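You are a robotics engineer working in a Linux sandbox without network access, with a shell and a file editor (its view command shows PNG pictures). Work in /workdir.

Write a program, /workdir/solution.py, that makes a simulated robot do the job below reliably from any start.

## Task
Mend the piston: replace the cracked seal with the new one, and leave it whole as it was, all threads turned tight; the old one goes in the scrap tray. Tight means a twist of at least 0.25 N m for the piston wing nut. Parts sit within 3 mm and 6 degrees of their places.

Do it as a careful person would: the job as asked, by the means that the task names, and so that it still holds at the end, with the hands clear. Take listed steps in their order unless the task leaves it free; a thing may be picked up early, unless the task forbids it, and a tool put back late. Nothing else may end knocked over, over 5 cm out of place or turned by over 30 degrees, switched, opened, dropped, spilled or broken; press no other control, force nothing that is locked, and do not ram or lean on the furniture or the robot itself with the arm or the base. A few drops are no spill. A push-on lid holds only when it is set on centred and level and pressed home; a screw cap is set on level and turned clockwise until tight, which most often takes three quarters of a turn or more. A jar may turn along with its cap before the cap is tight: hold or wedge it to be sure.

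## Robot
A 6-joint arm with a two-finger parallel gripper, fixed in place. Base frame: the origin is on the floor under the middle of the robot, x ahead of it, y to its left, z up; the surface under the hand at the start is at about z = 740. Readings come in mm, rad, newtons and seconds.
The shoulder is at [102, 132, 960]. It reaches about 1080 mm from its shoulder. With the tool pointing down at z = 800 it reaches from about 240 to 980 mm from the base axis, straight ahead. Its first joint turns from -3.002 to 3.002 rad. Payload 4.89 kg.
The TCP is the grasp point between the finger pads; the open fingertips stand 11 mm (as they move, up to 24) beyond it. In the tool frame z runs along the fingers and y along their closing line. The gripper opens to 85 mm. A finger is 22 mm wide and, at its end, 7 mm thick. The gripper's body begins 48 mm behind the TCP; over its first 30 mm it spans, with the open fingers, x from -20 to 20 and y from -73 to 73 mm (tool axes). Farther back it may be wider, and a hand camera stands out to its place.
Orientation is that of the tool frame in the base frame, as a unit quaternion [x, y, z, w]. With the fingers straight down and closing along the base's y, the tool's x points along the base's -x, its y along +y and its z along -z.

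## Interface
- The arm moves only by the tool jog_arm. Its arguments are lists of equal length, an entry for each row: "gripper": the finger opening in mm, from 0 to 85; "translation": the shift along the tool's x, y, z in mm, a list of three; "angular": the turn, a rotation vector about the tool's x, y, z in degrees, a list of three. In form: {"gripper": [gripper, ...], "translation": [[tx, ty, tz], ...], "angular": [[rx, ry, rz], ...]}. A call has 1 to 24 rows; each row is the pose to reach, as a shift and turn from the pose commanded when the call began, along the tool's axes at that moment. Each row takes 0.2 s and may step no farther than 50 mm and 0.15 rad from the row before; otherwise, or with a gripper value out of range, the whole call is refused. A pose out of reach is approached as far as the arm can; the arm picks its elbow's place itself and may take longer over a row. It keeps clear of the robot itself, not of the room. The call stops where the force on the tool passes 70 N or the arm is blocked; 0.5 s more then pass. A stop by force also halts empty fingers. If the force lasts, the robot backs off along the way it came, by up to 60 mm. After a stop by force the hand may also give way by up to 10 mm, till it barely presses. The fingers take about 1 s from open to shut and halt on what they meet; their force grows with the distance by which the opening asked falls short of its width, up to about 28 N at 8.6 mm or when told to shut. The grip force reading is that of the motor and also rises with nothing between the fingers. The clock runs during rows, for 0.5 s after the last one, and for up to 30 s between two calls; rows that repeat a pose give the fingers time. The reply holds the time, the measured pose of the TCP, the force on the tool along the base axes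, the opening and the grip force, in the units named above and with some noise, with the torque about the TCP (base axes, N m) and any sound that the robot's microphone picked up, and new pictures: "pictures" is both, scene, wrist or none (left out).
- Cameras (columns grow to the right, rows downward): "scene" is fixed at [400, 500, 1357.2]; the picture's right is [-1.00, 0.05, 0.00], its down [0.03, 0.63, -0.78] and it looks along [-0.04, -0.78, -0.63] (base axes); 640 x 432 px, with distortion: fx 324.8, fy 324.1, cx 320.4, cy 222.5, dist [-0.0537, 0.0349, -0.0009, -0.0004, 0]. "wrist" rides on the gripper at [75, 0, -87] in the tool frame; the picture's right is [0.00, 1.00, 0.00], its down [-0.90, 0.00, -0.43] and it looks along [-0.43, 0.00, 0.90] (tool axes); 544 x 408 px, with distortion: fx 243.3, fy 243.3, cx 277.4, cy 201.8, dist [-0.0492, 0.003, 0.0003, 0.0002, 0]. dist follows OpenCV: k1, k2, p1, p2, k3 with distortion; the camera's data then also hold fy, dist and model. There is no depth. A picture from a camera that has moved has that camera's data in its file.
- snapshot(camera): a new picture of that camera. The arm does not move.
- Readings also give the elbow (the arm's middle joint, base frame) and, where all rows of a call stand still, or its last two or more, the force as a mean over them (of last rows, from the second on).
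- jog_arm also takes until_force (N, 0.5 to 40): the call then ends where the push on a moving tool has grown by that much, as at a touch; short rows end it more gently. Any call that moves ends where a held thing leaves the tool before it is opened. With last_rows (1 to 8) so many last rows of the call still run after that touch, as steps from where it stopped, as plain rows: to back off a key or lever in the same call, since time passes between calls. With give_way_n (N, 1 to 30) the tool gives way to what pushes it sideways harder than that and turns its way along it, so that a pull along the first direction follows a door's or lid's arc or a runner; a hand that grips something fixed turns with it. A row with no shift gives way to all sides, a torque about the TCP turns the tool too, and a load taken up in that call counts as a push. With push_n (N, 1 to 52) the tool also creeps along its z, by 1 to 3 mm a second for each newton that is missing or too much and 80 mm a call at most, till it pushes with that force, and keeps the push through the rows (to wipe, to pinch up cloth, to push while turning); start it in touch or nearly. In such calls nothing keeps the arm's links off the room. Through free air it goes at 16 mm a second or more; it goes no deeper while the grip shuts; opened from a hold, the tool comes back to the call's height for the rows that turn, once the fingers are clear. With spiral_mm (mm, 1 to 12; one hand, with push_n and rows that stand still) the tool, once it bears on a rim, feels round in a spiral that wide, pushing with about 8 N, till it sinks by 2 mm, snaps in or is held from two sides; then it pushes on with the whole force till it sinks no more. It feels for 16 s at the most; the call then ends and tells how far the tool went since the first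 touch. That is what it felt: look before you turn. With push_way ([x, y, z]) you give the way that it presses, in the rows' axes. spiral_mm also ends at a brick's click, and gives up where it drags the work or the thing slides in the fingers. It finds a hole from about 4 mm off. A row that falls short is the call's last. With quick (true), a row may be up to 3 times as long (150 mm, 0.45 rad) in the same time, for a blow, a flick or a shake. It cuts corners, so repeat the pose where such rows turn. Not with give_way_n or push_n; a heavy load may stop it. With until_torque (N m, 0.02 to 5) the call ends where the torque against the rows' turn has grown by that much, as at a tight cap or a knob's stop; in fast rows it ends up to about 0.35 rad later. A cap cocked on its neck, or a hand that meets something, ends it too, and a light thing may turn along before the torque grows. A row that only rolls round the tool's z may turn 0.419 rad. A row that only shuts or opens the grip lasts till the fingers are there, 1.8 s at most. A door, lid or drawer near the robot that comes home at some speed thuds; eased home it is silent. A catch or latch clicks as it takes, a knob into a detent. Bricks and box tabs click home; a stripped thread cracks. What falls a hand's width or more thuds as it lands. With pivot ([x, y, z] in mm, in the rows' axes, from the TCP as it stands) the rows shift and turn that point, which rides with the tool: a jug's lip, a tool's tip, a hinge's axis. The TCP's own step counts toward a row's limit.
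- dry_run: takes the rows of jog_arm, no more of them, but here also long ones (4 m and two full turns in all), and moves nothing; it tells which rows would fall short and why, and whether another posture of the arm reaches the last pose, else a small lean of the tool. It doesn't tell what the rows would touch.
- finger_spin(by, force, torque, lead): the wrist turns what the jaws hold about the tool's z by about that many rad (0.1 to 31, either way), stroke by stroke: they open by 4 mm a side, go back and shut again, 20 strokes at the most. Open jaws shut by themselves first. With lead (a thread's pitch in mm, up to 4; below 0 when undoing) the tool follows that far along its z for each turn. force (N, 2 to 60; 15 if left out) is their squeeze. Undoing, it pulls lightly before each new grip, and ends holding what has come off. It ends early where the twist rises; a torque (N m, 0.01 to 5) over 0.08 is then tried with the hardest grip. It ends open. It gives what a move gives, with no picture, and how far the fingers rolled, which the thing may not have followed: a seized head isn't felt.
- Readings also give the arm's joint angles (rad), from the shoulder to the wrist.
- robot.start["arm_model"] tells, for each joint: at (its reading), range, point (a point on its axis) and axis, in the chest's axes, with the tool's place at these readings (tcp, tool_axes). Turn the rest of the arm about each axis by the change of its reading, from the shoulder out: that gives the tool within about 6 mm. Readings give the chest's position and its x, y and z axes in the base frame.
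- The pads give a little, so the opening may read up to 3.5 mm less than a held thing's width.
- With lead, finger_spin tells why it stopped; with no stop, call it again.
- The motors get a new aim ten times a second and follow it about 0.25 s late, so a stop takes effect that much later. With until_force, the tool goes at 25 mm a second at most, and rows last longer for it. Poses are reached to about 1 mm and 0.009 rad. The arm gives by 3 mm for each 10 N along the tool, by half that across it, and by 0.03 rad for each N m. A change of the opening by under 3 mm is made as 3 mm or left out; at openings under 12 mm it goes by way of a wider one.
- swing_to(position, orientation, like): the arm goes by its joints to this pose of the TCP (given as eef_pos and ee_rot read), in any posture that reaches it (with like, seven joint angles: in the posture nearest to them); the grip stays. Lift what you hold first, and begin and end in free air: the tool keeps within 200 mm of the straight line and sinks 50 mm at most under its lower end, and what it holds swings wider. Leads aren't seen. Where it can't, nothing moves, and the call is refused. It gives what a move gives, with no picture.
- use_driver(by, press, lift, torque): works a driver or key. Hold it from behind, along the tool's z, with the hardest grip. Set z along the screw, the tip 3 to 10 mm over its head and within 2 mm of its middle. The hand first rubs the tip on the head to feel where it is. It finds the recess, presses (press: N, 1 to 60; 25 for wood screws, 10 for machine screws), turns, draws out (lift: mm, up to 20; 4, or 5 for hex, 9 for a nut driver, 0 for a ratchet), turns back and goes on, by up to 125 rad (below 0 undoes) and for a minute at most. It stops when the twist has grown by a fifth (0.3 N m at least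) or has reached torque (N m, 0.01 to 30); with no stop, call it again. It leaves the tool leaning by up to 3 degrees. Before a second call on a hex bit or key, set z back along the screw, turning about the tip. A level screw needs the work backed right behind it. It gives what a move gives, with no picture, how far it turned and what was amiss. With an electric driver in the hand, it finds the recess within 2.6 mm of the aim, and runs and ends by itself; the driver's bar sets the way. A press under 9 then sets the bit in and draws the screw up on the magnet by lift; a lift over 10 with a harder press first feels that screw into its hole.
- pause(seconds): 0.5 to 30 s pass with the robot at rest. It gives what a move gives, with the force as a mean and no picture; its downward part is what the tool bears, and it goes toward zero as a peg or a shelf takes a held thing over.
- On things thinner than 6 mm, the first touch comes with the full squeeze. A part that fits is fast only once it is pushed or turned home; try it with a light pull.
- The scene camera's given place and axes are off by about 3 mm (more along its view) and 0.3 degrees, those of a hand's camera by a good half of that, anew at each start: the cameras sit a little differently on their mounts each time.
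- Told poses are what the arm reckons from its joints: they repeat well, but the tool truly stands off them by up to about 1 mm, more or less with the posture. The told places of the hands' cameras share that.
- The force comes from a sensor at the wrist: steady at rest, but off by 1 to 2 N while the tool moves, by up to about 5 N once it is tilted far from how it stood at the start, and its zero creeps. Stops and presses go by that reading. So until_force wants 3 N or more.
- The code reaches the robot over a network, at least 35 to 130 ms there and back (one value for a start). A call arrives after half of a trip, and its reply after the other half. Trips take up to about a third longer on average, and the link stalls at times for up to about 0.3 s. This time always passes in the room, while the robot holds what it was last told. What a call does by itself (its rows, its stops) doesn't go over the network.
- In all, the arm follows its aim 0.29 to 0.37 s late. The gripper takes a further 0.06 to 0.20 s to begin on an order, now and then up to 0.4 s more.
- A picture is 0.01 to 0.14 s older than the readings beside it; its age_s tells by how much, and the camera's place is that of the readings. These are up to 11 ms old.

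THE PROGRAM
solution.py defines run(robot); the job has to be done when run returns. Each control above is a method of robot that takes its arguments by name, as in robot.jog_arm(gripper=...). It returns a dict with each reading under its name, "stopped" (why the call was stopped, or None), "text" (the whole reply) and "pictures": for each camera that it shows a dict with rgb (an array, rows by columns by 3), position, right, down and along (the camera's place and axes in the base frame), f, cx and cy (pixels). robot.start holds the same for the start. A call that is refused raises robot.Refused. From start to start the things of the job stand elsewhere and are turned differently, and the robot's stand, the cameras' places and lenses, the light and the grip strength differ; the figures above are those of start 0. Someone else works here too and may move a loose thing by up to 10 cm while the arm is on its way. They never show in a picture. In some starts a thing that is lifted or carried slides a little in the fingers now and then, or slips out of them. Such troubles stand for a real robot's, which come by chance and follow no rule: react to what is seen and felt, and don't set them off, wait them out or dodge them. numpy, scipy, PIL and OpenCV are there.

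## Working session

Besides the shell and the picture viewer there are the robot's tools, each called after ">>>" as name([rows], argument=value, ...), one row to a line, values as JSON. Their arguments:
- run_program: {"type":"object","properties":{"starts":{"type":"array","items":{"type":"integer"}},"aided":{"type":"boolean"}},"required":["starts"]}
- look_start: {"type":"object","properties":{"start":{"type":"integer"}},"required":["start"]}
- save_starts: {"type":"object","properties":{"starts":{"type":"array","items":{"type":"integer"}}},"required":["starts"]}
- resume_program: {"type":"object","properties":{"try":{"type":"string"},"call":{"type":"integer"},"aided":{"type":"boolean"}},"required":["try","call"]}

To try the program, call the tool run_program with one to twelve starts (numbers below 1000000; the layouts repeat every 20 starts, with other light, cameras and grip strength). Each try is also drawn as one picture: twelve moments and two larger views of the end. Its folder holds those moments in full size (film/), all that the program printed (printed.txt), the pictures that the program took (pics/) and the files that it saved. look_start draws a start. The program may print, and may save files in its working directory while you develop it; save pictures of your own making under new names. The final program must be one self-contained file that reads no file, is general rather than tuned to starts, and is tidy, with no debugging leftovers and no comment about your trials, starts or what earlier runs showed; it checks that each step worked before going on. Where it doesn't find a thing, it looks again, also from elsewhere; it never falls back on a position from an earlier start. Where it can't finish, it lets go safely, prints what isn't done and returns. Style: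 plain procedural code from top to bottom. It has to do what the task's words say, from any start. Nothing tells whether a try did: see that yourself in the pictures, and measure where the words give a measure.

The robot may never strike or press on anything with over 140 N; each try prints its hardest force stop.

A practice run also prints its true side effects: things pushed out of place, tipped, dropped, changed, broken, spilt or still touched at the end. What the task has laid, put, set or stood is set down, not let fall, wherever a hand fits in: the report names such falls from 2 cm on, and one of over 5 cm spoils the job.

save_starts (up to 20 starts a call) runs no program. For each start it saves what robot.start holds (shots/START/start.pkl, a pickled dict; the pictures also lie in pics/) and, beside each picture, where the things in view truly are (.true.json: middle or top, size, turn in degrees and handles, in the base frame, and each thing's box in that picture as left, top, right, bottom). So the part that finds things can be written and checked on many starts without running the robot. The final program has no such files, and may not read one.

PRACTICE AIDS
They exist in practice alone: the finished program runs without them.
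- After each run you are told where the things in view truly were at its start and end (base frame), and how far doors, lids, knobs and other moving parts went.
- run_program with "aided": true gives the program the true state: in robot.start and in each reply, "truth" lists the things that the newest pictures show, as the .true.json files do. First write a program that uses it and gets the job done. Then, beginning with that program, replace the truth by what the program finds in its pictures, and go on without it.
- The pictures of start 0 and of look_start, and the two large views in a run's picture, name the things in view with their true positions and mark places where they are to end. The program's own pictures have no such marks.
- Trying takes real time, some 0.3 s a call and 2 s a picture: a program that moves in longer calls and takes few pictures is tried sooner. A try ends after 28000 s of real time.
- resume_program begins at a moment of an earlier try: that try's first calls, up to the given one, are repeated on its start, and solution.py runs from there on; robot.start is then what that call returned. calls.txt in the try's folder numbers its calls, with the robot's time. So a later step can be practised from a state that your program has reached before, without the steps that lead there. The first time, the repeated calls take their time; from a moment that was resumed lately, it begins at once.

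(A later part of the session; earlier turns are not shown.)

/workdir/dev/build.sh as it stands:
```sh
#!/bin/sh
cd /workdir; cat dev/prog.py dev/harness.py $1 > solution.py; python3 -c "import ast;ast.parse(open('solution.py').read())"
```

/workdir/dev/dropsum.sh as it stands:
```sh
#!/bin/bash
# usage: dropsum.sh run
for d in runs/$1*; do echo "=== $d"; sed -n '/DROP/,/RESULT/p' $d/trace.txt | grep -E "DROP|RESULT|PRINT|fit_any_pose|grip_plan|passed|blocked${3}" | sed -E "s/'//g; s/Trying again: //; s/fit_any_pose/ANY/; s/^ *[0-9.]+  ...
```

```bash
cd /workdir; dev/dropsum.sh 024 120 | sed 's/np.float64//; s/ q 0.[0-9]*//; s/ERR (\[[^]]*\],/true/'
```

```text
=== runs/024_start10
p13 DROP wing nut brass corner [759.7, -136.8]
p19 ANY wing nut [758.7, -136.1] m 0.54 lean 3 true 0)
p19   plan None
p19 PRINT the wing nut lay in too tight a spot.
p25 ANY wing nut [737.7, -157.1] m 0.5 lean 4 true 0)
p25   plan w24 yaw -0.2 tilt 0.00 level 0.00 room 12.7 h 29.1
p28 RESULT wing nut brass tray [739.2, -162.9] (0, (1.0))
p28 DROP follower brass stand [704.9, -93.2]
p34 ANY follower [707.7, -94.1] m 0.73 lean 9 true 0)
p34   plan None
p34 PRINT the follower lay in too tight a spot.
p40 ANY follower [728.7, -79.1] m 0.76 lean 6 true 0)
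p40   plan w42 yaw 1.2 tilt 0.00 level 0.00 room -1.0 h 23.4
p43 RESULT follower brass tray [739.2, -164.1] (0, (0.6))
p43 DROP seal tan corner [753.3, -148.4]
p49 ANY seal [752.7, -148.1] m 0.72 lean 1 true 0)
p49   plan None
p49 PRINT the seal lay in too tight a spot.
p55 ANY seal [740.7, -169.1] m 0.7 lean 1 true 0)
p55   plan w56 yaw 1.0 tilt 0.00 level 0.00 room 5.1 h 24.9
p58 RESULT seal tan tray [738.8, -163.6] (0, (0.3))
p58 DROP spacer steel stand [595.7, -88.9]
p64 ANY spacer [593.7, -88.1] m 0.78 lean 2 true 0)
p64   plan w46 yaw 2.7 tilt 0.70 level 0.70 room 3.7 h 24.8
p68 ANY spacer [722.7, -16.1] m 0.74 lean 1 true 0)
p68   plan w46 yaw 3.1 tilt 0.00 level 0.00 room 20.0 h 22.7
p71 RESULT spacer steel tray [739.2, -163.9] (0, (0.8))
p72 DROP wing nut brass tray [714.6, -195.4]
p78 ANY wing nut [713.7, -193.1] m 0.51 lean 3 true 0)
p78   plan None
p78 PRINT the wing nut lay in too tight a spot.
p84 ANY wing nut [734.7, -175.1] m 0.47 lean 4 true 0)
p84   plan w24 yaw 2.6 tilt 0.00 level 0.00 room 10.3 h 29.1
p87 RESULT wing nut brass tray [739.3, -163.9] (0, (0.3))
p88 DROP spacer steel tray [764.5, -171.6]
p94 ANY spacer [758.7, -175.1] m 0.8 lean 2 true 0)
p94   plan w46 yaw 2.6 tilt 0.00 level 0.00 room 0.7 h 26.7
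p97 RESULT spacer steel tray [741.0, -164.3] (0, (0.7))
=== runs/024_start13
p13 DROP wing nut brass corner [711.6, -357.3]
p19 ANY wing nut [712.3, -358.9] m 0.54 lean 1 true 0)
p19   plan None
p19 PRINT the wing nut lay in too tight a spot.
p25 ANY wing nut [715.3, -346.9] m 0.56 lean 89 true 90)
p25   plan w24 yaw 3.2 tilt 0.00 level 0.00 room 3.5 h 29.5
p29 ANY wing nut [592.3, -220.9] m 0.64 lean 87 true 90)
p29   plan w24 yaw 1.0 tilt 0.00 level -1.51 room 20.0 h 25.1
p33 ANY wing nut [577.3, -196.9] m 0.5 lean 131 true 130)
p33   plan w48 yaw 1.6 tilt 0.50 level -1.79 room 20.0 h 25.1
p37 ANY wing nut [595.3, -238.9] m 0.54 lean 3 true 0)
p37   plan w24 yaw 3.2 tilt 0.00 level 0.00 room 20.0 h 25.1
p40 RESULT wing nut brass tray [742.4, -361.4] (0, (0.9))
p40 DROP follower brass corner [735.2, -397.2]
p46 ANY follower [733.3, -397.9] m 0.77 lean 1 true 0)
p46   plan None
p46 PRINT the follower lay in too tight a spot.
p52 ANY follower [742.3, -373.9] m 0.76 lean 1 true 0)
p52   plan w42 yaw 2.8 tilt 0.00 level 0.00 room 5.7 h 27.4
p55 RESULT follower brass tray [742.1, -360.5] (0, (1.2))
p55 DROP seal tan corner [753.2, -344.8]
p61 ANY seal [751.3, -343.9] m 0.75 lean 3 true 0)
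p61   plan None
p61 PRINT the seal lay in too tight a spot.
p67 ANY seal [739.3, -367.9] m 0.74 lean 1 true 0)
p67   plan w56 yaw 3.0 tilt 0.00 level 0.00 room 4.3 h 24.9
p70 RESULT seal tan tray [742.9, -361.4] (0, (0.6))
p70 DROP spacer steel stand [644.3, -196.4]
p76 ANY spacer [646.3, -196.9] m 0.78 lean 1 true 0)
p76   plan w46 yaw 3.0 tilt 0.70 level 0.70 room 3.3 h 24.8
p80 ANY spacer [634.3, -289.9] m 0.77 lean 2 true 0)
p80   plan w46 yaw 1.8 tilt 0.00 level 0.00 room 20.0 h 22.7
p81 PRINT the spacer is no longer where it was.
p87 ANY spacer [607.3, -373.9] m 0.76 lean 1 true 0)
p87   plan w46 yaw 2.3 tilt 0.00 level 0.00 room 17.6 h 22.7
p90 RESULT spacer steel tray [742.6, -360.9] (0, (0.9))
p91 DROP wing nut brass tray [765.7, -318.2]
p97 ANY wing nut [709.3, -352.9] m 0.58 lean 87 true 90)
p97   plan None
p97 PRINT the wing nut lay in too tight a spot.
p103 ANY wing nut [709.3, -358.9] m 0.5 lean 129 true 130)
p103   plan w24 yaw 0.9 tilt 0.00 level 0.00 room 1.4 h 30.7
p107 ANY wing nut [586.3, -226.9] m 0.59 lean 86 true 90)
p107   plan w24 yaw 0.9 tilt 0.00 level -1.50 room 19.1 h 25.1
p111 ANY wing nut [601.3, -211.9] m 0.53 lean 109 true 130)
p111   plan w24 yaw 0.7 tilt 0.00 level -1.91 room 19.0 h 31.8
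p115 ANY wing nut [568.3, -232.9] m 0.51 lean 3 true 0)
p115   plan w24 yaw 2.8 tilt 0.00 level 0.00 room 20.0 h 25.1
p118 RESULT wing nut brass tray [742.4, -360.7] (0, (0.7))
p119 DROP spacer steel tray [769.1, -396.5]
p125 ANY spacer [751.3, -331.9] m 0.71 lean 91 true 90)
p125   plan w25 yaw 3.2 tilt 0.00 level 0.00 room 5.5 h 54.5
p129 ANY spacer [634.3, -286.9] m 0.58 lean 107 true 90)
p129   plan w46 yaw 3.4 tilt 0.35 level -1.52 room 14.6 h 35.6
p133 ANY spacer [634.3, -286.9] m 0.78 lean 3 true 0)
p133   plan w46 yaw 1.8 tilt 0.00 level 0.00 room 20.0 h 22.7
p136 RESULT spacer steel tray [742.8, -361.3] (0, (0.8))
```

```bash
cd /workdir; cp dev/prog.py dev/prog_v3.py; dev/build.sh; cat > dev/jobsum.sh <<'E'
#!/bin/bash
# usage: jobsum.sh run   prints what each try printed
for d in runs/$1*; do echo "== ${d#runs/}: $(sed 's/Trying again: //' $d/printed.txt | tr '\n' ' ' | cut -c1-${2:-400})"; done
E
chmod +x dev/jobsum.sh
```

```text
(no output)
```

>>> run_program(starts=[10,11,13,14,15,16,18,19,40,41,42,43], aided=true)

```text
start 10: the program ran to its end; ended at 690 s after 341 calls; force stops 0; side effects: none; picture: runs/025_start10/film.png
truly, at the start (base frame, mm): seal middle [565.0, -41.0, 747.0], turned 113.0 degrees; piston spacer middle [650.0, -100.0, 841.0], turned -90.0 degrees; seal middle [650.0, -100.0, 850.0], turned -90.0 degrees; brass follower middle [650.0, -100.0, 862.0], turned -90.0 degrees; piston wing nut middle [650.0, -100.0, 878.0], turned -90.0 degrees; cracked seal middle [650.0, -100.0, 822.0], turned -90.0 degrees; scrap top [737.0, -166.0, 744.0], turned -78.0 degrees; scrap tray middle [737.0, -166.0, 753.0], turned -78.0 degrees
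truly, at the end (base frame, mm): seal middle [651.0, -100.0, 822.0], turned 108.0 degrees; piston spacer middle [650.0, -100.0, 841.0], turned -91.0 degrees; seal middle [651.0, -100.0, 850.0], turned -78.0 degrees; brass follower middle [651.0, -100.0, 862.0], turned -98.0 degrees; piston wing nut middle [650.0, -100.0, 878.0], turned 90.0 degrees; cracked seal middle [753.0, -173.0, 751.0], turned -110.0 degrees; scrap top [735.0, -153.0, 744.0], turned -78.0 degrees; scrap tray middle [735.0, -153.0, 753.0], turned -78.0 degrees; pump piston leaflet middle [948.0, -100.0, 873.0], turned -86.0 degrees; lettered back board middle [675.0, -542.0, 794.0], turned 0.0 degrees
The piston is mended.
calls 341 pics 43 t 690.2

start 11: the program ran to its end; ended at 708 s after 358 calls; force stops 0; side effects: none; picture: runs/025_start11/film.png
truly, at the start (base frame, mm): seal middle [561.0, -641.0, 747.0], turned -98.0 degrees; piston spacer middle [495.0, -636.0, 841.0], turned -135.0 degrees; seal middle [495.0, -636.0, 850.0], turned -135.0 degrees; brass follower middle [495.0, -636.0, 862.0], turned -135.0 degrees; piston wing nut middle [495.0, -636.0, 878.0], turned -135.0 degrees; cracked seal middle [495.0, -636.0, 822.0], turned -135.0 degrees; scrap top [459.0, -814.0, 744.0], turned -144.0 degrees
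truly, at the end (base frame, mm): seal middle [495.0, -636.0, 822.0], turned 25.0 degrees; piston spacer middle [495.0, -637.0, 841.0], turned 179.0 degrees; seal middle [495.0, -637.0, 850.0], turned -136.0 degrees; brass follower middle [495.0, -637.0, 862.0], turned -138.0 degrees; piston wing nut middle [495.0, -636.0, 878.0], turned 46.0 degrees; cracked seal middle [460.0, -812.0, 751.0], turned 111.0 degrees; scrap top [459.0, -814.0, 744.0], turned -144.0 degrees; scrap tray middle [459.0, -814.0, 753.0], turned -144.0 degrees; pump piston leaflet middle [738.0, -865.0, 873.0], turned -129.0 degrees
Trying again: the spacer is no longer where it was.
The piston is mended.
calls 358 pics 50 t 708.3

start 13: the program ran to its end; ended at 664 s after 341 calls; force stops 0; side effects: none; picture: runs/025_start13/film.png
truly, at the start (base frame, mm): seal middle [661.0, -102.0, 747.0], turned -119.0 degrees; piston spacer middle [700.0, -200.0, 841.0], turned -90.0 degrees; seal middle [700.0, -200.0, 850.0], turned -90.0 degrees; brass follower middle [700.0, -200.0, 862.0], turned -90.0 degrees; piston wing nut middle [700.0, -200.0, 878.0], turned -90.0 degrees; cracked seal middle [700.0, -200.0, 822.0], turned -90.0 degrees; scrap top [743.0, -369.0, 744.0], turned -62.0 degrees
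truly, at the end (base frame, mm): seal middle [701.0, -200.0, 822.0], turned -126.0 degrees; piston spacer middle [700.0, -199.0, 841.0], turned -90.0 degrees; seal middle [700.0, -200.0, 850.0], turned 1.0 degrees; brass follower middle [699.0, -200.0, 862.0], turned -90.0 degrees; piston wing nut middle [700.0, -200.0, 878.0], turned 90.0 degrees; cracked seal middle [745.0, -368.0, 751.0], turned -66.0 degrees; scrap top [743.0, -369.0, 744.0], turned -62.0 degrees; scrap tray middle [743.0, -369.0, 753.0], turned -62.0 degrees; pump piston leaflet middle [979.0, -226.0, 873.0], turned -91.0 degrees; lettered back board middle [725.0, -642.0, 794.0], turned 0.0 degrees; sloping side board middle [725.0, -680.0, 785.0], turned 0.0 degrees; board holder middle [725.0, -680.0, 754.0], turned 0.0 degrees; sloping side board middle [725.0, -718.0, 785.0], turned 0.0 degrees
The piston is mended.
calls 341 pics 43 t 664.0

start 14: the program ran to its end; ended at 741 s after 366 calls; force stops 0; side effects: none; picture: runs/025_start14/film.png
truly, at the start (base frame, mm): seal middle [647.0, -229.0, 747.0], turned 159.0 degrees; piston spacer middle [700.0, -250.0, 841.0], turned -90.0 degrees; seal middle [700.0, -250.0, 850.0], turned -90.0 degrees; brass follower middle [700.0, -250.0, 862.0], turned -90.0 degrees; piston wing nut middle [700.0, -250.0, 878.0], turned -90.0 degrees; cracked seal middle [700.0, -250.0, 822.0], turned -90.0 degrees; scrap top [795.0, -361.0, 744.0], turned 177.0 degrees
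truly, at the end (base frame, mm): seal middle [700.0, -251.0, 822.0], turned 90.0 degrees; piston spacer middle [700.0, -250.0, 841.0], turned -90.0 degrees; seal middle [700.0, -251.0, 850.0], turned -125.0 degrees; brass follower middle [701.0, -250.0, 862.0], turned -90.0 degrees; piston wing nut middle [700.0, -250.0, 878.0], turned 91.0 degrees; cracked seal middle [797.0, -360.0, 751.0], turned -106.0 degrees; scrap top [795.0, -361.0, 744.0], turned 177.0 degrees; scrap tray middle [795.0, -361.0, 753.0], turned 177.0 degrees; pump piston leaflet middle [1023.0, -314.0, 873.0], turned -102.0 degrees; lettered back board middle [725.0, -692.0, 794.0], turned 0.0 degrees; sloping side board middle [725.0, -730.0, 785.0], turned 0.0 degrees
The piston is mended.
calls 366 pics 47 t 740.6

start 15: the program ran to its end; ended at 691 s after 339 calls; force stops 0; side effects: none; picture: runs/025_start15/film.png
truly, at the start (base frame, mm): seal middle [502.0, -31.0, 747.0], turned 53.0 degrees; seal middle [600.0, -200.0, 850.0], turned -90.0 degrees; brass follower middle [600.0, -200.0, 862.0], turned -90.0 degrees; piston wing nut middle [600.0, -200.0, 878.0], turned -90.0 degrees; cracked seal middle [600.0, -200.0, 822.0], turned -90.0 degrees; scrap top [697.0, -320.0, 744.0], turned -124.0 degrees; post knob middle [470.0, -645.0, 753.0], turned -90.0 degrees; post knob middle [470.0, -705.0, 753.0], turned -90.0 degrees
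truly, at the end (base frame, mm): seal middle [600.0, -201.0, 822.0], turned 38.0 degrees; piston spacer middle [600.0, -200.0, 841.0], turned -10.0 degrees; seal middle [600.0, -200.0, 850.0], turned -90.0 degrees; brass follower middle [600.0, -200.0, 862.0], turned -90.0 degrees; piston wing nut middle [600.0, -200.0, 878.0], turned 86.0 degrees; cracked seal middle [699.0, -318.0, 751.0], turned -131.0 degrees; scrap top [697.0, -320.0, 744.0], turned -124.0 degrees; scrap tray middle [697.0, -320.0, 753.0], turned -124.0 degrees; pump piston leaflet middle [935.0, -307.0, 873.0], turned -87.0 degrees; lettered back board middle [625.0, -642.0, 794.0], turned 0.0 degrees; sloping side board middle [625.0, -680.0, 785.0], turned 0.0 degrees
The piston is mended.
calls 339 pics 43 t 690.8

start 16: the program ran to its end; ended at 717 s after 342 calls; force stops 0; side effects: none; picture: runs/025_start16/film.png
truly, at the start (base frame, mm): seal middle [735.0, -86.0, 747.0], turned 72.0 degrees; piston spacer middle [750.0, -200.0, 841.0], turned -90.0 degrees; seal middle [750.0, -200.0, 850.0], turned -90.0 degrees; brass follower middle [750.0, -200.0, 862.0], turned -90.0 degrees; piston wing nut middle [750.0, -200.0, 878.0], turned -90.0 degrees; cracked seal middle [750.0, -200.0, 822.0], turned -90.0 degrees; scrap top [772.0, -376.0, 744.0], turned -114.0 degrees
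truly, at the end (base frame, mm): seal middle [750.0, -200.0, 822.0], turned 75.0 degrees; piston spacer middle [751.0, -200.0, 841.0], turned -90.0 degrees; seal middle [750.0, -200.0, 850.0], turned -125.0 degrees; brass follower middle [750.0, -200.0, 862.0], turned -103.0 degrees; piston wing nut middle [750.0, -200.0, 878.0], turned 86.0 degrees; cracked seal middle [774.0, -374.0, 751.0], turned -124.0 degrees; scrap top [772.0, -376.0, 744.0], turned -114.0 degrees; scrap tray middle [772.0, -376.0, 753.0], turned -114.0 degrees; lettered back board middle [775.0, -642.0, 794.0], turned 0.0 degrees; pump piston leaflet middle [1052.0, -271.0, 873.0], turned -94.0 degrees; sloping side board middle [775.0, -680.0, 785.0], turned 0.0 degrees; post knob middle [620.0, -645.0, 753.0], turned -90.0 degrees; board holder middle [775.0, -680.0, 754.0], turned 0.0 degrees; sloping side board middle [775.0, -718.0, 785.0], turned 0.0 degrees; post knob middle [620.0, -705.0, 753.0], turned -90.0 degrees
The piston is mended.
calls 342 pics 43 t 717.2

start 18: the program ran to its end; ended at 782 s after 382 calls; force stops 0; side effects: none; picture: runs/025_start18/film.png
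truly, at the start (base frame, mm): seal middle [624.0, 12.0, 747.0], turned 48.0 degrees; piston spacer middle [700.0, -100.0, 841.0], turned -90.0 degrees; seal middle [700.0, -100.0, 850.0], turned -90.0 degrees; brass follower middle [700.0, -100.0, 862.0], turned -90.0 degrees; piston wing nut middle [700.0, -100.0, 878.0], turned -90.0 degrees; cracked seal middle [700.0, -100.0, 822.0], turned -90.0 degrees; scrap top [700.0, -225.0, 744.0], turned 37.0 degrees; scrap tray middle [700.0, -225.0, 753.0], turned 37.0 degrees
truly, at the end (base frame, mm): seal middle [700.0, -100.0, 822.0], turned 39.0 degrees; piston spacer middle [700.0, -100.0, 841.0], turned -88.0 degrees; seal middle [700.0, -100.0, 850.0], turned -78.0 degrees; brass follower middle [700.0, -101.0, 862.0], turned -96.0 degrees; piston wing nut middle [700.0, -100.0, 878.0], turned 89.0 degrees; cracked seal middle [702.0, -223.0, 751.0], turned -157.0 degrees; scrap top [700.0, -225.0, 744.0], turned 37.0 degrees; scrap tray middle [700.0, -225.0, 753.0], turned 37.0 degrees; pump piston leaflet middle [1018.0, -215.0, 873.0], turned -90.0 degrees; lettered back board middle [725.0, -542.0, 794.0], turned 0.0 degrees; post knob middle [570.0, -545.0, 753.0], turned -90.0 degrees; board holder middle [725.0, -580.0, 754.0], turned 0.0 degrees
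Trying again: the spacer is no longer where it was.
The piston is mended.
calls 382 pics 54 t 782.2

start 19: the program ran to its end; ended at 712 s after 355 calls; force stops 0; side effects: none; picture: runs/025_start19/film.png
truly, at the start (base frame, mm): seal middle [697.0, -46.0, 747.0], turned 116.0 degrees; piston spacer middle [750.0, -250.0, 841.0], turned -90.0 degrees; seal middle [750.0, -250.0, 850.0], turned -90.0 degrees; brass follower middle [750.0, -250.0, 862.0], turned -90.0 degrees; piston wing nut middle [750.0, -250.0, 878.0], turned -90.0 degrees; cracked seal middle [750.0, -250.0, 822.0], turned -90.0 degrees; scrap top [777.0, -433.0, 744.0], turned -70.0 degrees
truly, at the end (base frame, mm): seal middle [751.0, -251.0, 822.0], turned 101.0 degrees; piston spacer middle [750.0, -251.0, 841.0], turned -58.0 degrees; seal middle [751.0, -250.0, 850.0], turned -89.0 degrees; brass follower middle [751.0, -250.0, 862.0], turned -79.0 degrees; piston wing nut middle [750.0, -250.0, 878.0], turned 66.0 degrees; cracked seal middle [780.0, -431.0, 751.0], turned 3.0 degrees; scrap top [777.0, -433.0, 744.0], turned -70.0 degrees; scrap tray middle [777.0, -433.0, 753.0], turned -70.0 degrees; lettered back board middle [775.0, -692.0, 794.0], turned 0.0 degrees; pump piston leaflet middle [1073.0, -363.0, 873.0], turned -76.0 degrees; sloping side board middle [775.0, -730.0, 785.0], turned 0.0 degrees; board holder middle [775.0, -730.0, 754.0], turned 0.0 degrees; post knob middle [620.0, -695.0, 753.0], turned -90.0 degrees; sloping side board middle [775.0, -768.0, 785.0], turned 0.0 degrees; post knob middle [620.0, -755.0, 753.0], turned -90.0 degrees
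Trying again: the spacer is no longer where it was.
The piston is mended.
calls 355 pics 50 t 711.8

start 40: the program ran to its end; ended at 686 s after 354 calls; force stops 0; side effects: none; picture: runs/025_start40/film.png
truly, at the start (base frame, mm): seal middle [492.0, 14.0, 747.0], turned 137.0 degrees; piston spacer middle [600.0, -150.0, 841.0], turned -90.0 degrees; seal middle [600.0, -150.0, 850.0], turned -90.0 degrees; brass follower middle [600.0, -150.0, 862.0], turned -90.0 degrees; piston wing nut middle [600.0, -150.0, 878.0], turned -90.0 degrees; cracked seal middle [600.0, -150.0, 822.0], turned -90.0 degrees; scrap top [493.0, -247.0, 744.0], turned -113.0 degrees
truly, at the end (base frame, mm): seal middle [601.0, -150.0, 822.0], turned 122.0 degrees; piston spacer middle [600.0, -150.0, 841.0], turned -110.0 degrees; seal middle [600.0, -151.0, 850.0], turned -90.0 degrees; brass follower middle [600.0, -150.0, 862.0], turned -90.0 degrees; piston wing nut middle [600.0, -150.0, 878.0], turned 89.0 degrees; cracked seal middle [495.0, -245.0, 751.0], turned -45.0 degrees; scrap top [493.0, -247.0, 744.0], turned -113.0 degrees; scrap tray middle [493.0, -247.0, 753.0], turned -113.0 degrees; lettered back board middle [625.0, -592.0, 794.0], turned 0.0 degrees
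Trying again: the spacer is no longer where it was.
The piston is mended.
calls 354 pics 50 t 686.2

start 41: the program ran to its end; ended at 716 s after 360 calls; force stops 0; side effects: none; picture: runs/025_start41/film.png
truly, at the start (base frame, mm): seal middle [567.0, -44.0, 747.0], turned -150.0 degrees; piston spacer middle [650.0, -150.0, 841.0], turned -90.0 degrees; seal middle [650.0, -150.0, 850.0], turned -90.0 degrees; brass follower middle [650.0, -150.0, 862.0], turned -90.0 degrees; piston wing nut middle [650.0, -150.0, 878.0], turned -90.0 degrees; cracked seal middle [650.0, -150.0, 822.0], turned -90.0 degrees; scrap top [715.0, -238.0, 744.0], turned -118.0 degrees; scrap tray middle [715.0, -238.0, 753.0], turned -118.0 degrees
truly, at the end (base frame, mm): seal middle [651.0, -150.0, 822.0], turned -159.0 degrees; piston spacer middle [650.0, -149.0, 841.0], turned -133.0 degrees; seal middle [651.0, -150.0, 850.0], turned -102.0 degrees; brass follower middle [650.0, -150.0, 862.0], turned -91.0 degrees; piston wing nut middle [650.0, -150.0, 878.0], turned 96.0 degrees; cracked seal middle [716.0, -235.0, 751.0], turned -129.0 degrees; scrap top [715.0, -238.0, 744.0], turned -118.0 degrees; scrap tray middle [715.0, -238.0, 753.0], turned -118.0 degrees; pump piston leaflet middle [949.0, -233.0, 873.0], turned -93.0 degrees; lettered back board middle [675.0, -592.0, 794.0], turned 0.0 degrees
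Trying again: the spacer is no longer where it was.
The piston is mended.
calls 360 pics 50 t 715.7

start 42: the program ran to its end; ended at 893 s after 437 calls; force stops 0; side effects: none; picture: runs/025_start42/film.png
truly, at the start (base frame, mm): seal middle [713.0, 49.0, 747.0], turned -22.0 degrees; piston spacer middle [800.0, -150.0, 841.0], turned -90.0 degrees; seal middle [800.0, -150.0, 850.0], turned -90.0 degrees; brass follower middle [800.0, -150.0, 862.0], turned -90.0 degrees; piston wing nut middle [800.0, -150.0, 878.0], turned -90.0 degrees; cracked seal middle [800.0, -150.0, 822.0], turned -90.0 degrees; scrap top [863.0, -308.0, 744.0], turned -112.0 degrees
truly, at the end (base frame, mm): seal middle [800.0, -149.0, 822.0], turned -37.0 degrees; piston spacer middle [800.0, -149.0, 841.0], turned -91.0 degrees; seal middle [800.0, -150.0, 850.0], turned -90.0 degrees; brass follower middle [800.0, -149.0, 862.0], turned -91.0 degrees; piston wing nut middle [800.0, -150.0, 878.0], turned 87.0 degrees; cracked seal middle [864.0, -307.0, 751.0], turned -122.0 degrees; scrap top [863.0, -308.0, 744.0], turned -112.0 degrees; scrap tray middle [863.0, -308.0, 753.0], turned -112.0 degrees; pump piston leaflet middle [1116.0, -276.0, 873.0], turned -101.0 degrees; lettered back board middle [825.0, -592.0, 794.0], turned 0.0 degrees; sloping side board middle [825.0, -630.0, 785.0], turned 0.0 degrees; board holder middle [825.0, -630.0, 754.0], turned 0.0 degrees; sloping side board middle [825.0, -668.0, 785.0], turned 0.0 degrees; post knob middle [670.0, -595.0, 753.0], turned -90.0 degrees
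Trying again: the wing nut slipped out of the fingers.
The piston is mended.
calls 437 pics 62 t 893.4

start 43: the program ran to its end; ended at 708 s after 355 calls; force stops 0; side effects: none; picture: runs/025_start43/film.png
truly, at the start (base frame, mm): seal middle [524.0, -94.0, 747.0], turned -144.0 degrees; piston spacer middle [600.0, -200.0, 841.0], turned -90.0 degrees; seal middle [600.0, -200.0, 850.0], turned -90.0 degrees; brass follower middle [600.0, -200.0, 862.0], turned -90.0 degrees; piston wing nut middle [600.0, -200.0, 878.0], turned -90.0 degrees; cracked seal middle [600.0, -200.0, 822.0], turned -90.0 degrees; scrap top [707.0, -224.0, 744.0], turned -101.0 degrees
truly, at the end (base frame, mm): seal middle [601.0, -200.0, 822.0], turned -175.0 degrees; piston spacer middle [600.0, -201.0, 841.0], turned -70.0 degrees; seal middle [600.0, -201.0, 850.0], turned -90.0 degrees; brass follower middle [600.0, -200.0, 862.0], turned -90.0 degrees; piston wing nut middle [600.0, -200.0, 878.0], turned 91.0 degrees; cracked seal middle [708.0, -222.0, 751.0], turned -98.0 degrees; scrap top [707.0, -224.0, 744.0], turned -101.0 degrees; scrap tray middle [707.0, -224.0, 753.0], turned -101.0 degrees; pump piston leaflet middle [933.0, -242.0, 873.0], turned -93.0 degrees
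Trying again: the spacer has shifted in the fingers.
The piston is mended.
calls 355 pics 47 t 708.4
```

```bash
cd /workdir; cp dev/prog.py solution.py; echo "--10"; grep -E "find_tray|set_down<scrap|see_on_table', 'set_down.*|PRINT|bring" runs/025_start10/trace.txt | sed "s/'//g" | cut -c1-200 | sed -n '1,30p' | grep -vE "fit_part.*(nut|follower|spacer)"; for s in 14 18 42; do echo "--$s"; grep -E "fit_any|PRINT|bring|grip_plan|calib|push|spiral|went since" runs/025_start$s/trace.txt | sed "s/'//g" | cut -c1-140; done
```

```text
--10
  43.9 c28 p10 find_tray True {xy: [739.84, -163.94]} [[737.0, -166.0, 753.0]]
 210.5 c101 p15 bring wing nut park DONE
 237.5 c116 p17 bring follower park DONE
 266.0 c133 p20 fit_part [see_on_table, set_down] seal {place: [639.3, 10.92, 741.1], quality: 0.48, x: 0.39, y: 0.09, colour: 1.0, found: True} ERR ([1.27, -0.04, 1.1], 0)
 266.0 c133 p20 bring seal park DONE
 294.7 c148 p22 bring spacer park DONE
 315.2 c159 p24 find_tray True {xy: [739.96, -163.82]} [[737.0, -166.0, 753.0]]
 330.1 c163 p24    jog set_down<scrap [741.1, -164.5, 766.7] [0.9, -0.2, 0.2] 0.0 55.6 stopped in row 8: the force on the tool changed by as much a []
 332.8 c166 p25 fit_part [see_on_table, set_down] seal {place: [750.47, -173.1, 744.96], quality: 0.33, x: 10.5, y: -9.27, colour: 1.0, found: True} ERR ([-2.54, -0.09, 0.96], 0)
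 332.8 c166 p25 bring seal scrap DONE
 371.8 c188 p27 bring seal put_on DONE
 410.8 c210 p29 bring spacer put_on DONE
 448.1 c232 p31 bring seal put_on DONE
 484.7 c254 p33 bring follower put_on DONE
 651.5 c323 p36 bring wing nut screw_on DONE
 666.2 c331 p39 find_tray True {xy: [737.93, -151.39]} [[735.0, -153.0, 753.0]]
 684.9 c339 p42 PRINT The piston is mended.
--14
  16.1 c13 p6 calib [699.98, -249.61, 743.21, -2.0, 0.05] miss 0.29
  54.7 c35 p13 fit_any_pose seal [645.98, -228.61] q 0.52 m 0.7 lean 1 ERR ([-0.11, 1.02, -0.48], 0)
 214.5 c102 p15 bring wing nut park DONE
 241.3 c117 p17 bring follower park DONE
 272.6 c134 p20 bring seal park DONE
 298.2 c149 p22 bring spacer park DONE
 336.8 c167 p25 bring seal scrap DONE
 336.8 c167 p25 grip_plan seal w56 yaw 2.7 tilt 0.70 level 0.70 room 6.1 h 23.4
 389.6 c194 p29 fit_any_pose seal [768.98, -159.61] q 0.52 m 0.7 lean 1 ERR ([0.37, 0.81, -0.17], 0)
 389.6 c194 p29 grip_plan seal w56 yaw 3.3 tilt 0.00 level 0.00 room 20.0 h 20.9
 431.0 c215 p31 bring seal put_on DONE
 431.0 c215 p31 grip_plan spacer w46 yaw 2.6 tilt 0.00 level 0.00 room 20.0 h 22.8
 470.1 c237 p33 bring spacer put_on DONE
 470.1 c237 p33 grip_plan seal w56 yaw 2.4 tilt 0.00 level 0.00 room 19.5 h 20.9
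 507.9 c259 p35 bring seal put_on DONE
 507.9 c259 p35 grip_plan follower w42 yaw 2.7 tilt 0.00 level -0.00 room 19.9 h 23.4
 545.3 c281 p37 bring follower put_on DONE
 545.3 c281 p37 grip_plan wing nut w24 yaw 2.0 tilt 0.00 level 0.00 room 20.0 h 25.1
 712.2 c350 p40 bring wing nut screw_on DONE
 735.2 c364 p46 fit_any_pose seal [795.98, -357.61] q 0.56 m 0.74 lean 2 ERR ([-0.21, 0.91, -0.98], 0)
 735.2 c364 p46 PRINT The piston is mended.
--18
  14.7 c12 p6 calib [699.24, -100.06, 741.1, -0.15, -0.21] miss 0.21
  54.1 c34 p13 fit_any_pose seal [621.24, 10.94] q 0.59 m 0.77 lean 2 ERR ([-0.74, -0.33, 1.09], 0)
 212.9 c101 p15 bring wing nut park DONE
 240.7 c116 p17 bring follower park DONE
 267.0 c133 p20 bring seal park DONE
 295.8 c148 p22 bring spacer park DONE
 333.5 c166 p25 bring seal scrap DONE
 333.5 c166 p25 grip_plan seal w56 yaw 2.9 tilt 0.00 level 0.00 room 18.8 h 20.9
 374.6 c188 p27 bring seal put_on DONE
 374.6 c188 p27 grip_plan spacer w46 yaw 3.0 tilt 0.00 level -0.00 room 20.0 h 22.9
 385.0 c193 p28 PRINT Trying again: the spacer is no longer where it was.
 412.3 c209 p34 fit_any_pose spacer [876.24, 4.94] q 0.6 m 0.78 lean 1 ERR ([-0.69, -0.48, 0.24], 0)
 412.3 c209 p34 fit_any_pose spacer [933.24, -19.06] q 0.23 m 0.41 lean 91 ERR ([65.68, -21.76, 10.55], 0)
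 412.3 c209 p34 grip_plan spacer w46 yaw 2.9 tilt 0.20 level 0.20 room 16.7 h 24.4
 467.4 c235 p38 fit_any_pose spacer [627.24, 4.94] q 0.58 m 0.76 lean 5 ERR ([-0.07, -0.86, 0.22], 0)
 467.4 c235 p38 grip_plan spacer w46 yaw 2.9 tilt 0.00 level 0.00 room 20.0 h 22.7
 507.6 c256 p40 bring spacer put_on DONE
 507.6 c256 p40 grip_plan seal w56 yaw 2.6 tilt 0.00 level -0.01 room 20.0 h 20.9
 546.3 c278 p42 bring seal put_on DONE
 546.3 c278 p42 grip_plan follower w42 yaw 2.3 tilt 0.00 level -0.01 room 20.0 h 23.4
 584.5 c300 p44 bring follower put_on DONE
 584.5 c300 p44 grip_plan wing nut w24 yaw 2.3 tilt 0.00 level 0.00 room 13.9 h 25.1
 745.0 c365 p47 bring wing nut screw_on DONE
 776.8 c380 p53 fit_any_pose seal [699.24, -223.06] q 0.61 m 0.79 lean 2 ERR ([-0.61, -0.28, 0.12], 0)
 776.8 c380 p53 PRINT The piston is mended.
--42
  14.3 c12 p6 calib [799.57, -149.25, 739.99, 0.09, 0.82] miss 0.46
  52.8 c34 p13 fit_any_pose seal [712.57, 48.75] q 0.48 m 0.65 lean 2 ERR ([-0.17, 0.65, -1.66], 0)
 193.8 c93 p13 PRINT Trying again: the wing nut slipped out of the fingers.
 220.4 c108 p19 fit_any_pose wing nut [757.57, -242.25] q 0.42 m 0.6 lean 92 ERR ([-0.45, 0.89, -1.11], 90)
 220.4 c108 p19 grip_plan wing nut w24 yaw 3.6 tilt 0.00 level 0.00 room 13.8 h 25.8
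 271.0 c131 p23 fit_any_pose wing nut [688.57, -170.25] q 0.43 m 0.62 lean 89 ERR ([-0.31, 0.72, -1.99], 90)
 271.0 c131 p23 grip_plan wing nut w24 yaw 4.2 tilt 0.00 level -1.56 room 7.0 h 25.4
 324.7 c155 p27 fit_any_pose wing nut [682.57, -146.25] q 0.27 m 0.47 lean 113 ERR ([-0.34, 1.22, 1.72], 130)
 324.7 c155 p27 grip_plan wing nut w48 yaw 1.5 tilt 0.50 level -1.48 room 17.8 h 25.1
 384.8 c181 p31 fit_any_pose wing nut [691.57, -182.25] q 0.33 m 0.44 lean 10 ERR ([-0.69, 0.57, -2.87], 0)
 384.8 c181 p31 grip_plan wing nut w24 yaw 3.3 tilt 0.00 level 0.00 room 20.0 h 25.1
 424.3 c198 p34 bring wing nut park DONE
 450.5 c213 p36 bring follower park DONE
 481.0 c230 p39 bring seal park DONE
 509.2 c245 p41 bring spacer park DONE
 546.0 c263 p44 bring seal scrap DONE
 546.0 c263 p44 grip_plan seal w56 yaw 2.9 tilt 0.00 level 0.00 room 20.0 h 20.9
 587.4 c285 p46 bring seal put_on DONE
 587.4 c285 p46 grip_plan spacer w46 yaw 2.7 tilt 0.00 level -0.00 room 17.9 h 22.9
 626.3 c307 p48 bring spacer put_on DONE
 626.3 c307 p48 grip_plan seal w56 yaw 3.4 tilt 0.00 level -0.00 room 20.0 h 20.9
 664.4 c329 p50 bring seal put_on DONE
 664.4 c329 p50 grip_plan follower w42 yaw 2.8 tilt 0.00 level -0.00 room 20.0 h 23.4
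 700.0 c351 p52 bring follower put_on DONE
 700.0 c351 p52 grip_plan wing nut w24 yaw 2.6 tilt 0.00 level 0.00 room 20.0 h 25.1
 864.7 c421 p55 bring wing nut screw_on DONE
 887.8 c435 p61 fit_any_pose seal [862.57, -305.25] q 0.54 m 0.71 lean 1 ERR ([-0.05, 0.57, -2.2], 0)
 887.8 c435 p61 PRINT The piston is mended.
```

```bash
cd /workdir; wc dev/prog.py; diff dev/prog.py solution.py && echo same; ls; ls dev
```

```text
 1155  7174 55704 dev/prog.py
same
a.png
b.png
dev
pics
runs
s0.png
s1.png
shots
solution.py
start0
v.png
w0.png
w1.png
anyset.py
base.py
build.sh
calib.pkl
cam.py
colours.py
crops.py
data.py
drop.py
dropcfg.py
dropsum.sh
ed.py
fits.py
harness.py
jobsum.sh
ov.py
prog.py
prog_v1.py
prog_v2.py
prog_v3.py
see.py
sheet.py
skel.py
t_any.py
t_calib.py
t_calib2.py
t_coarse.py
t_coarse2.py
t_hand.py
t_hand2.py
t_hand3.py
t_lip.py
t_mask.py
t_nut.py
t_parts.py
t_radii.py
t_spot.py
```

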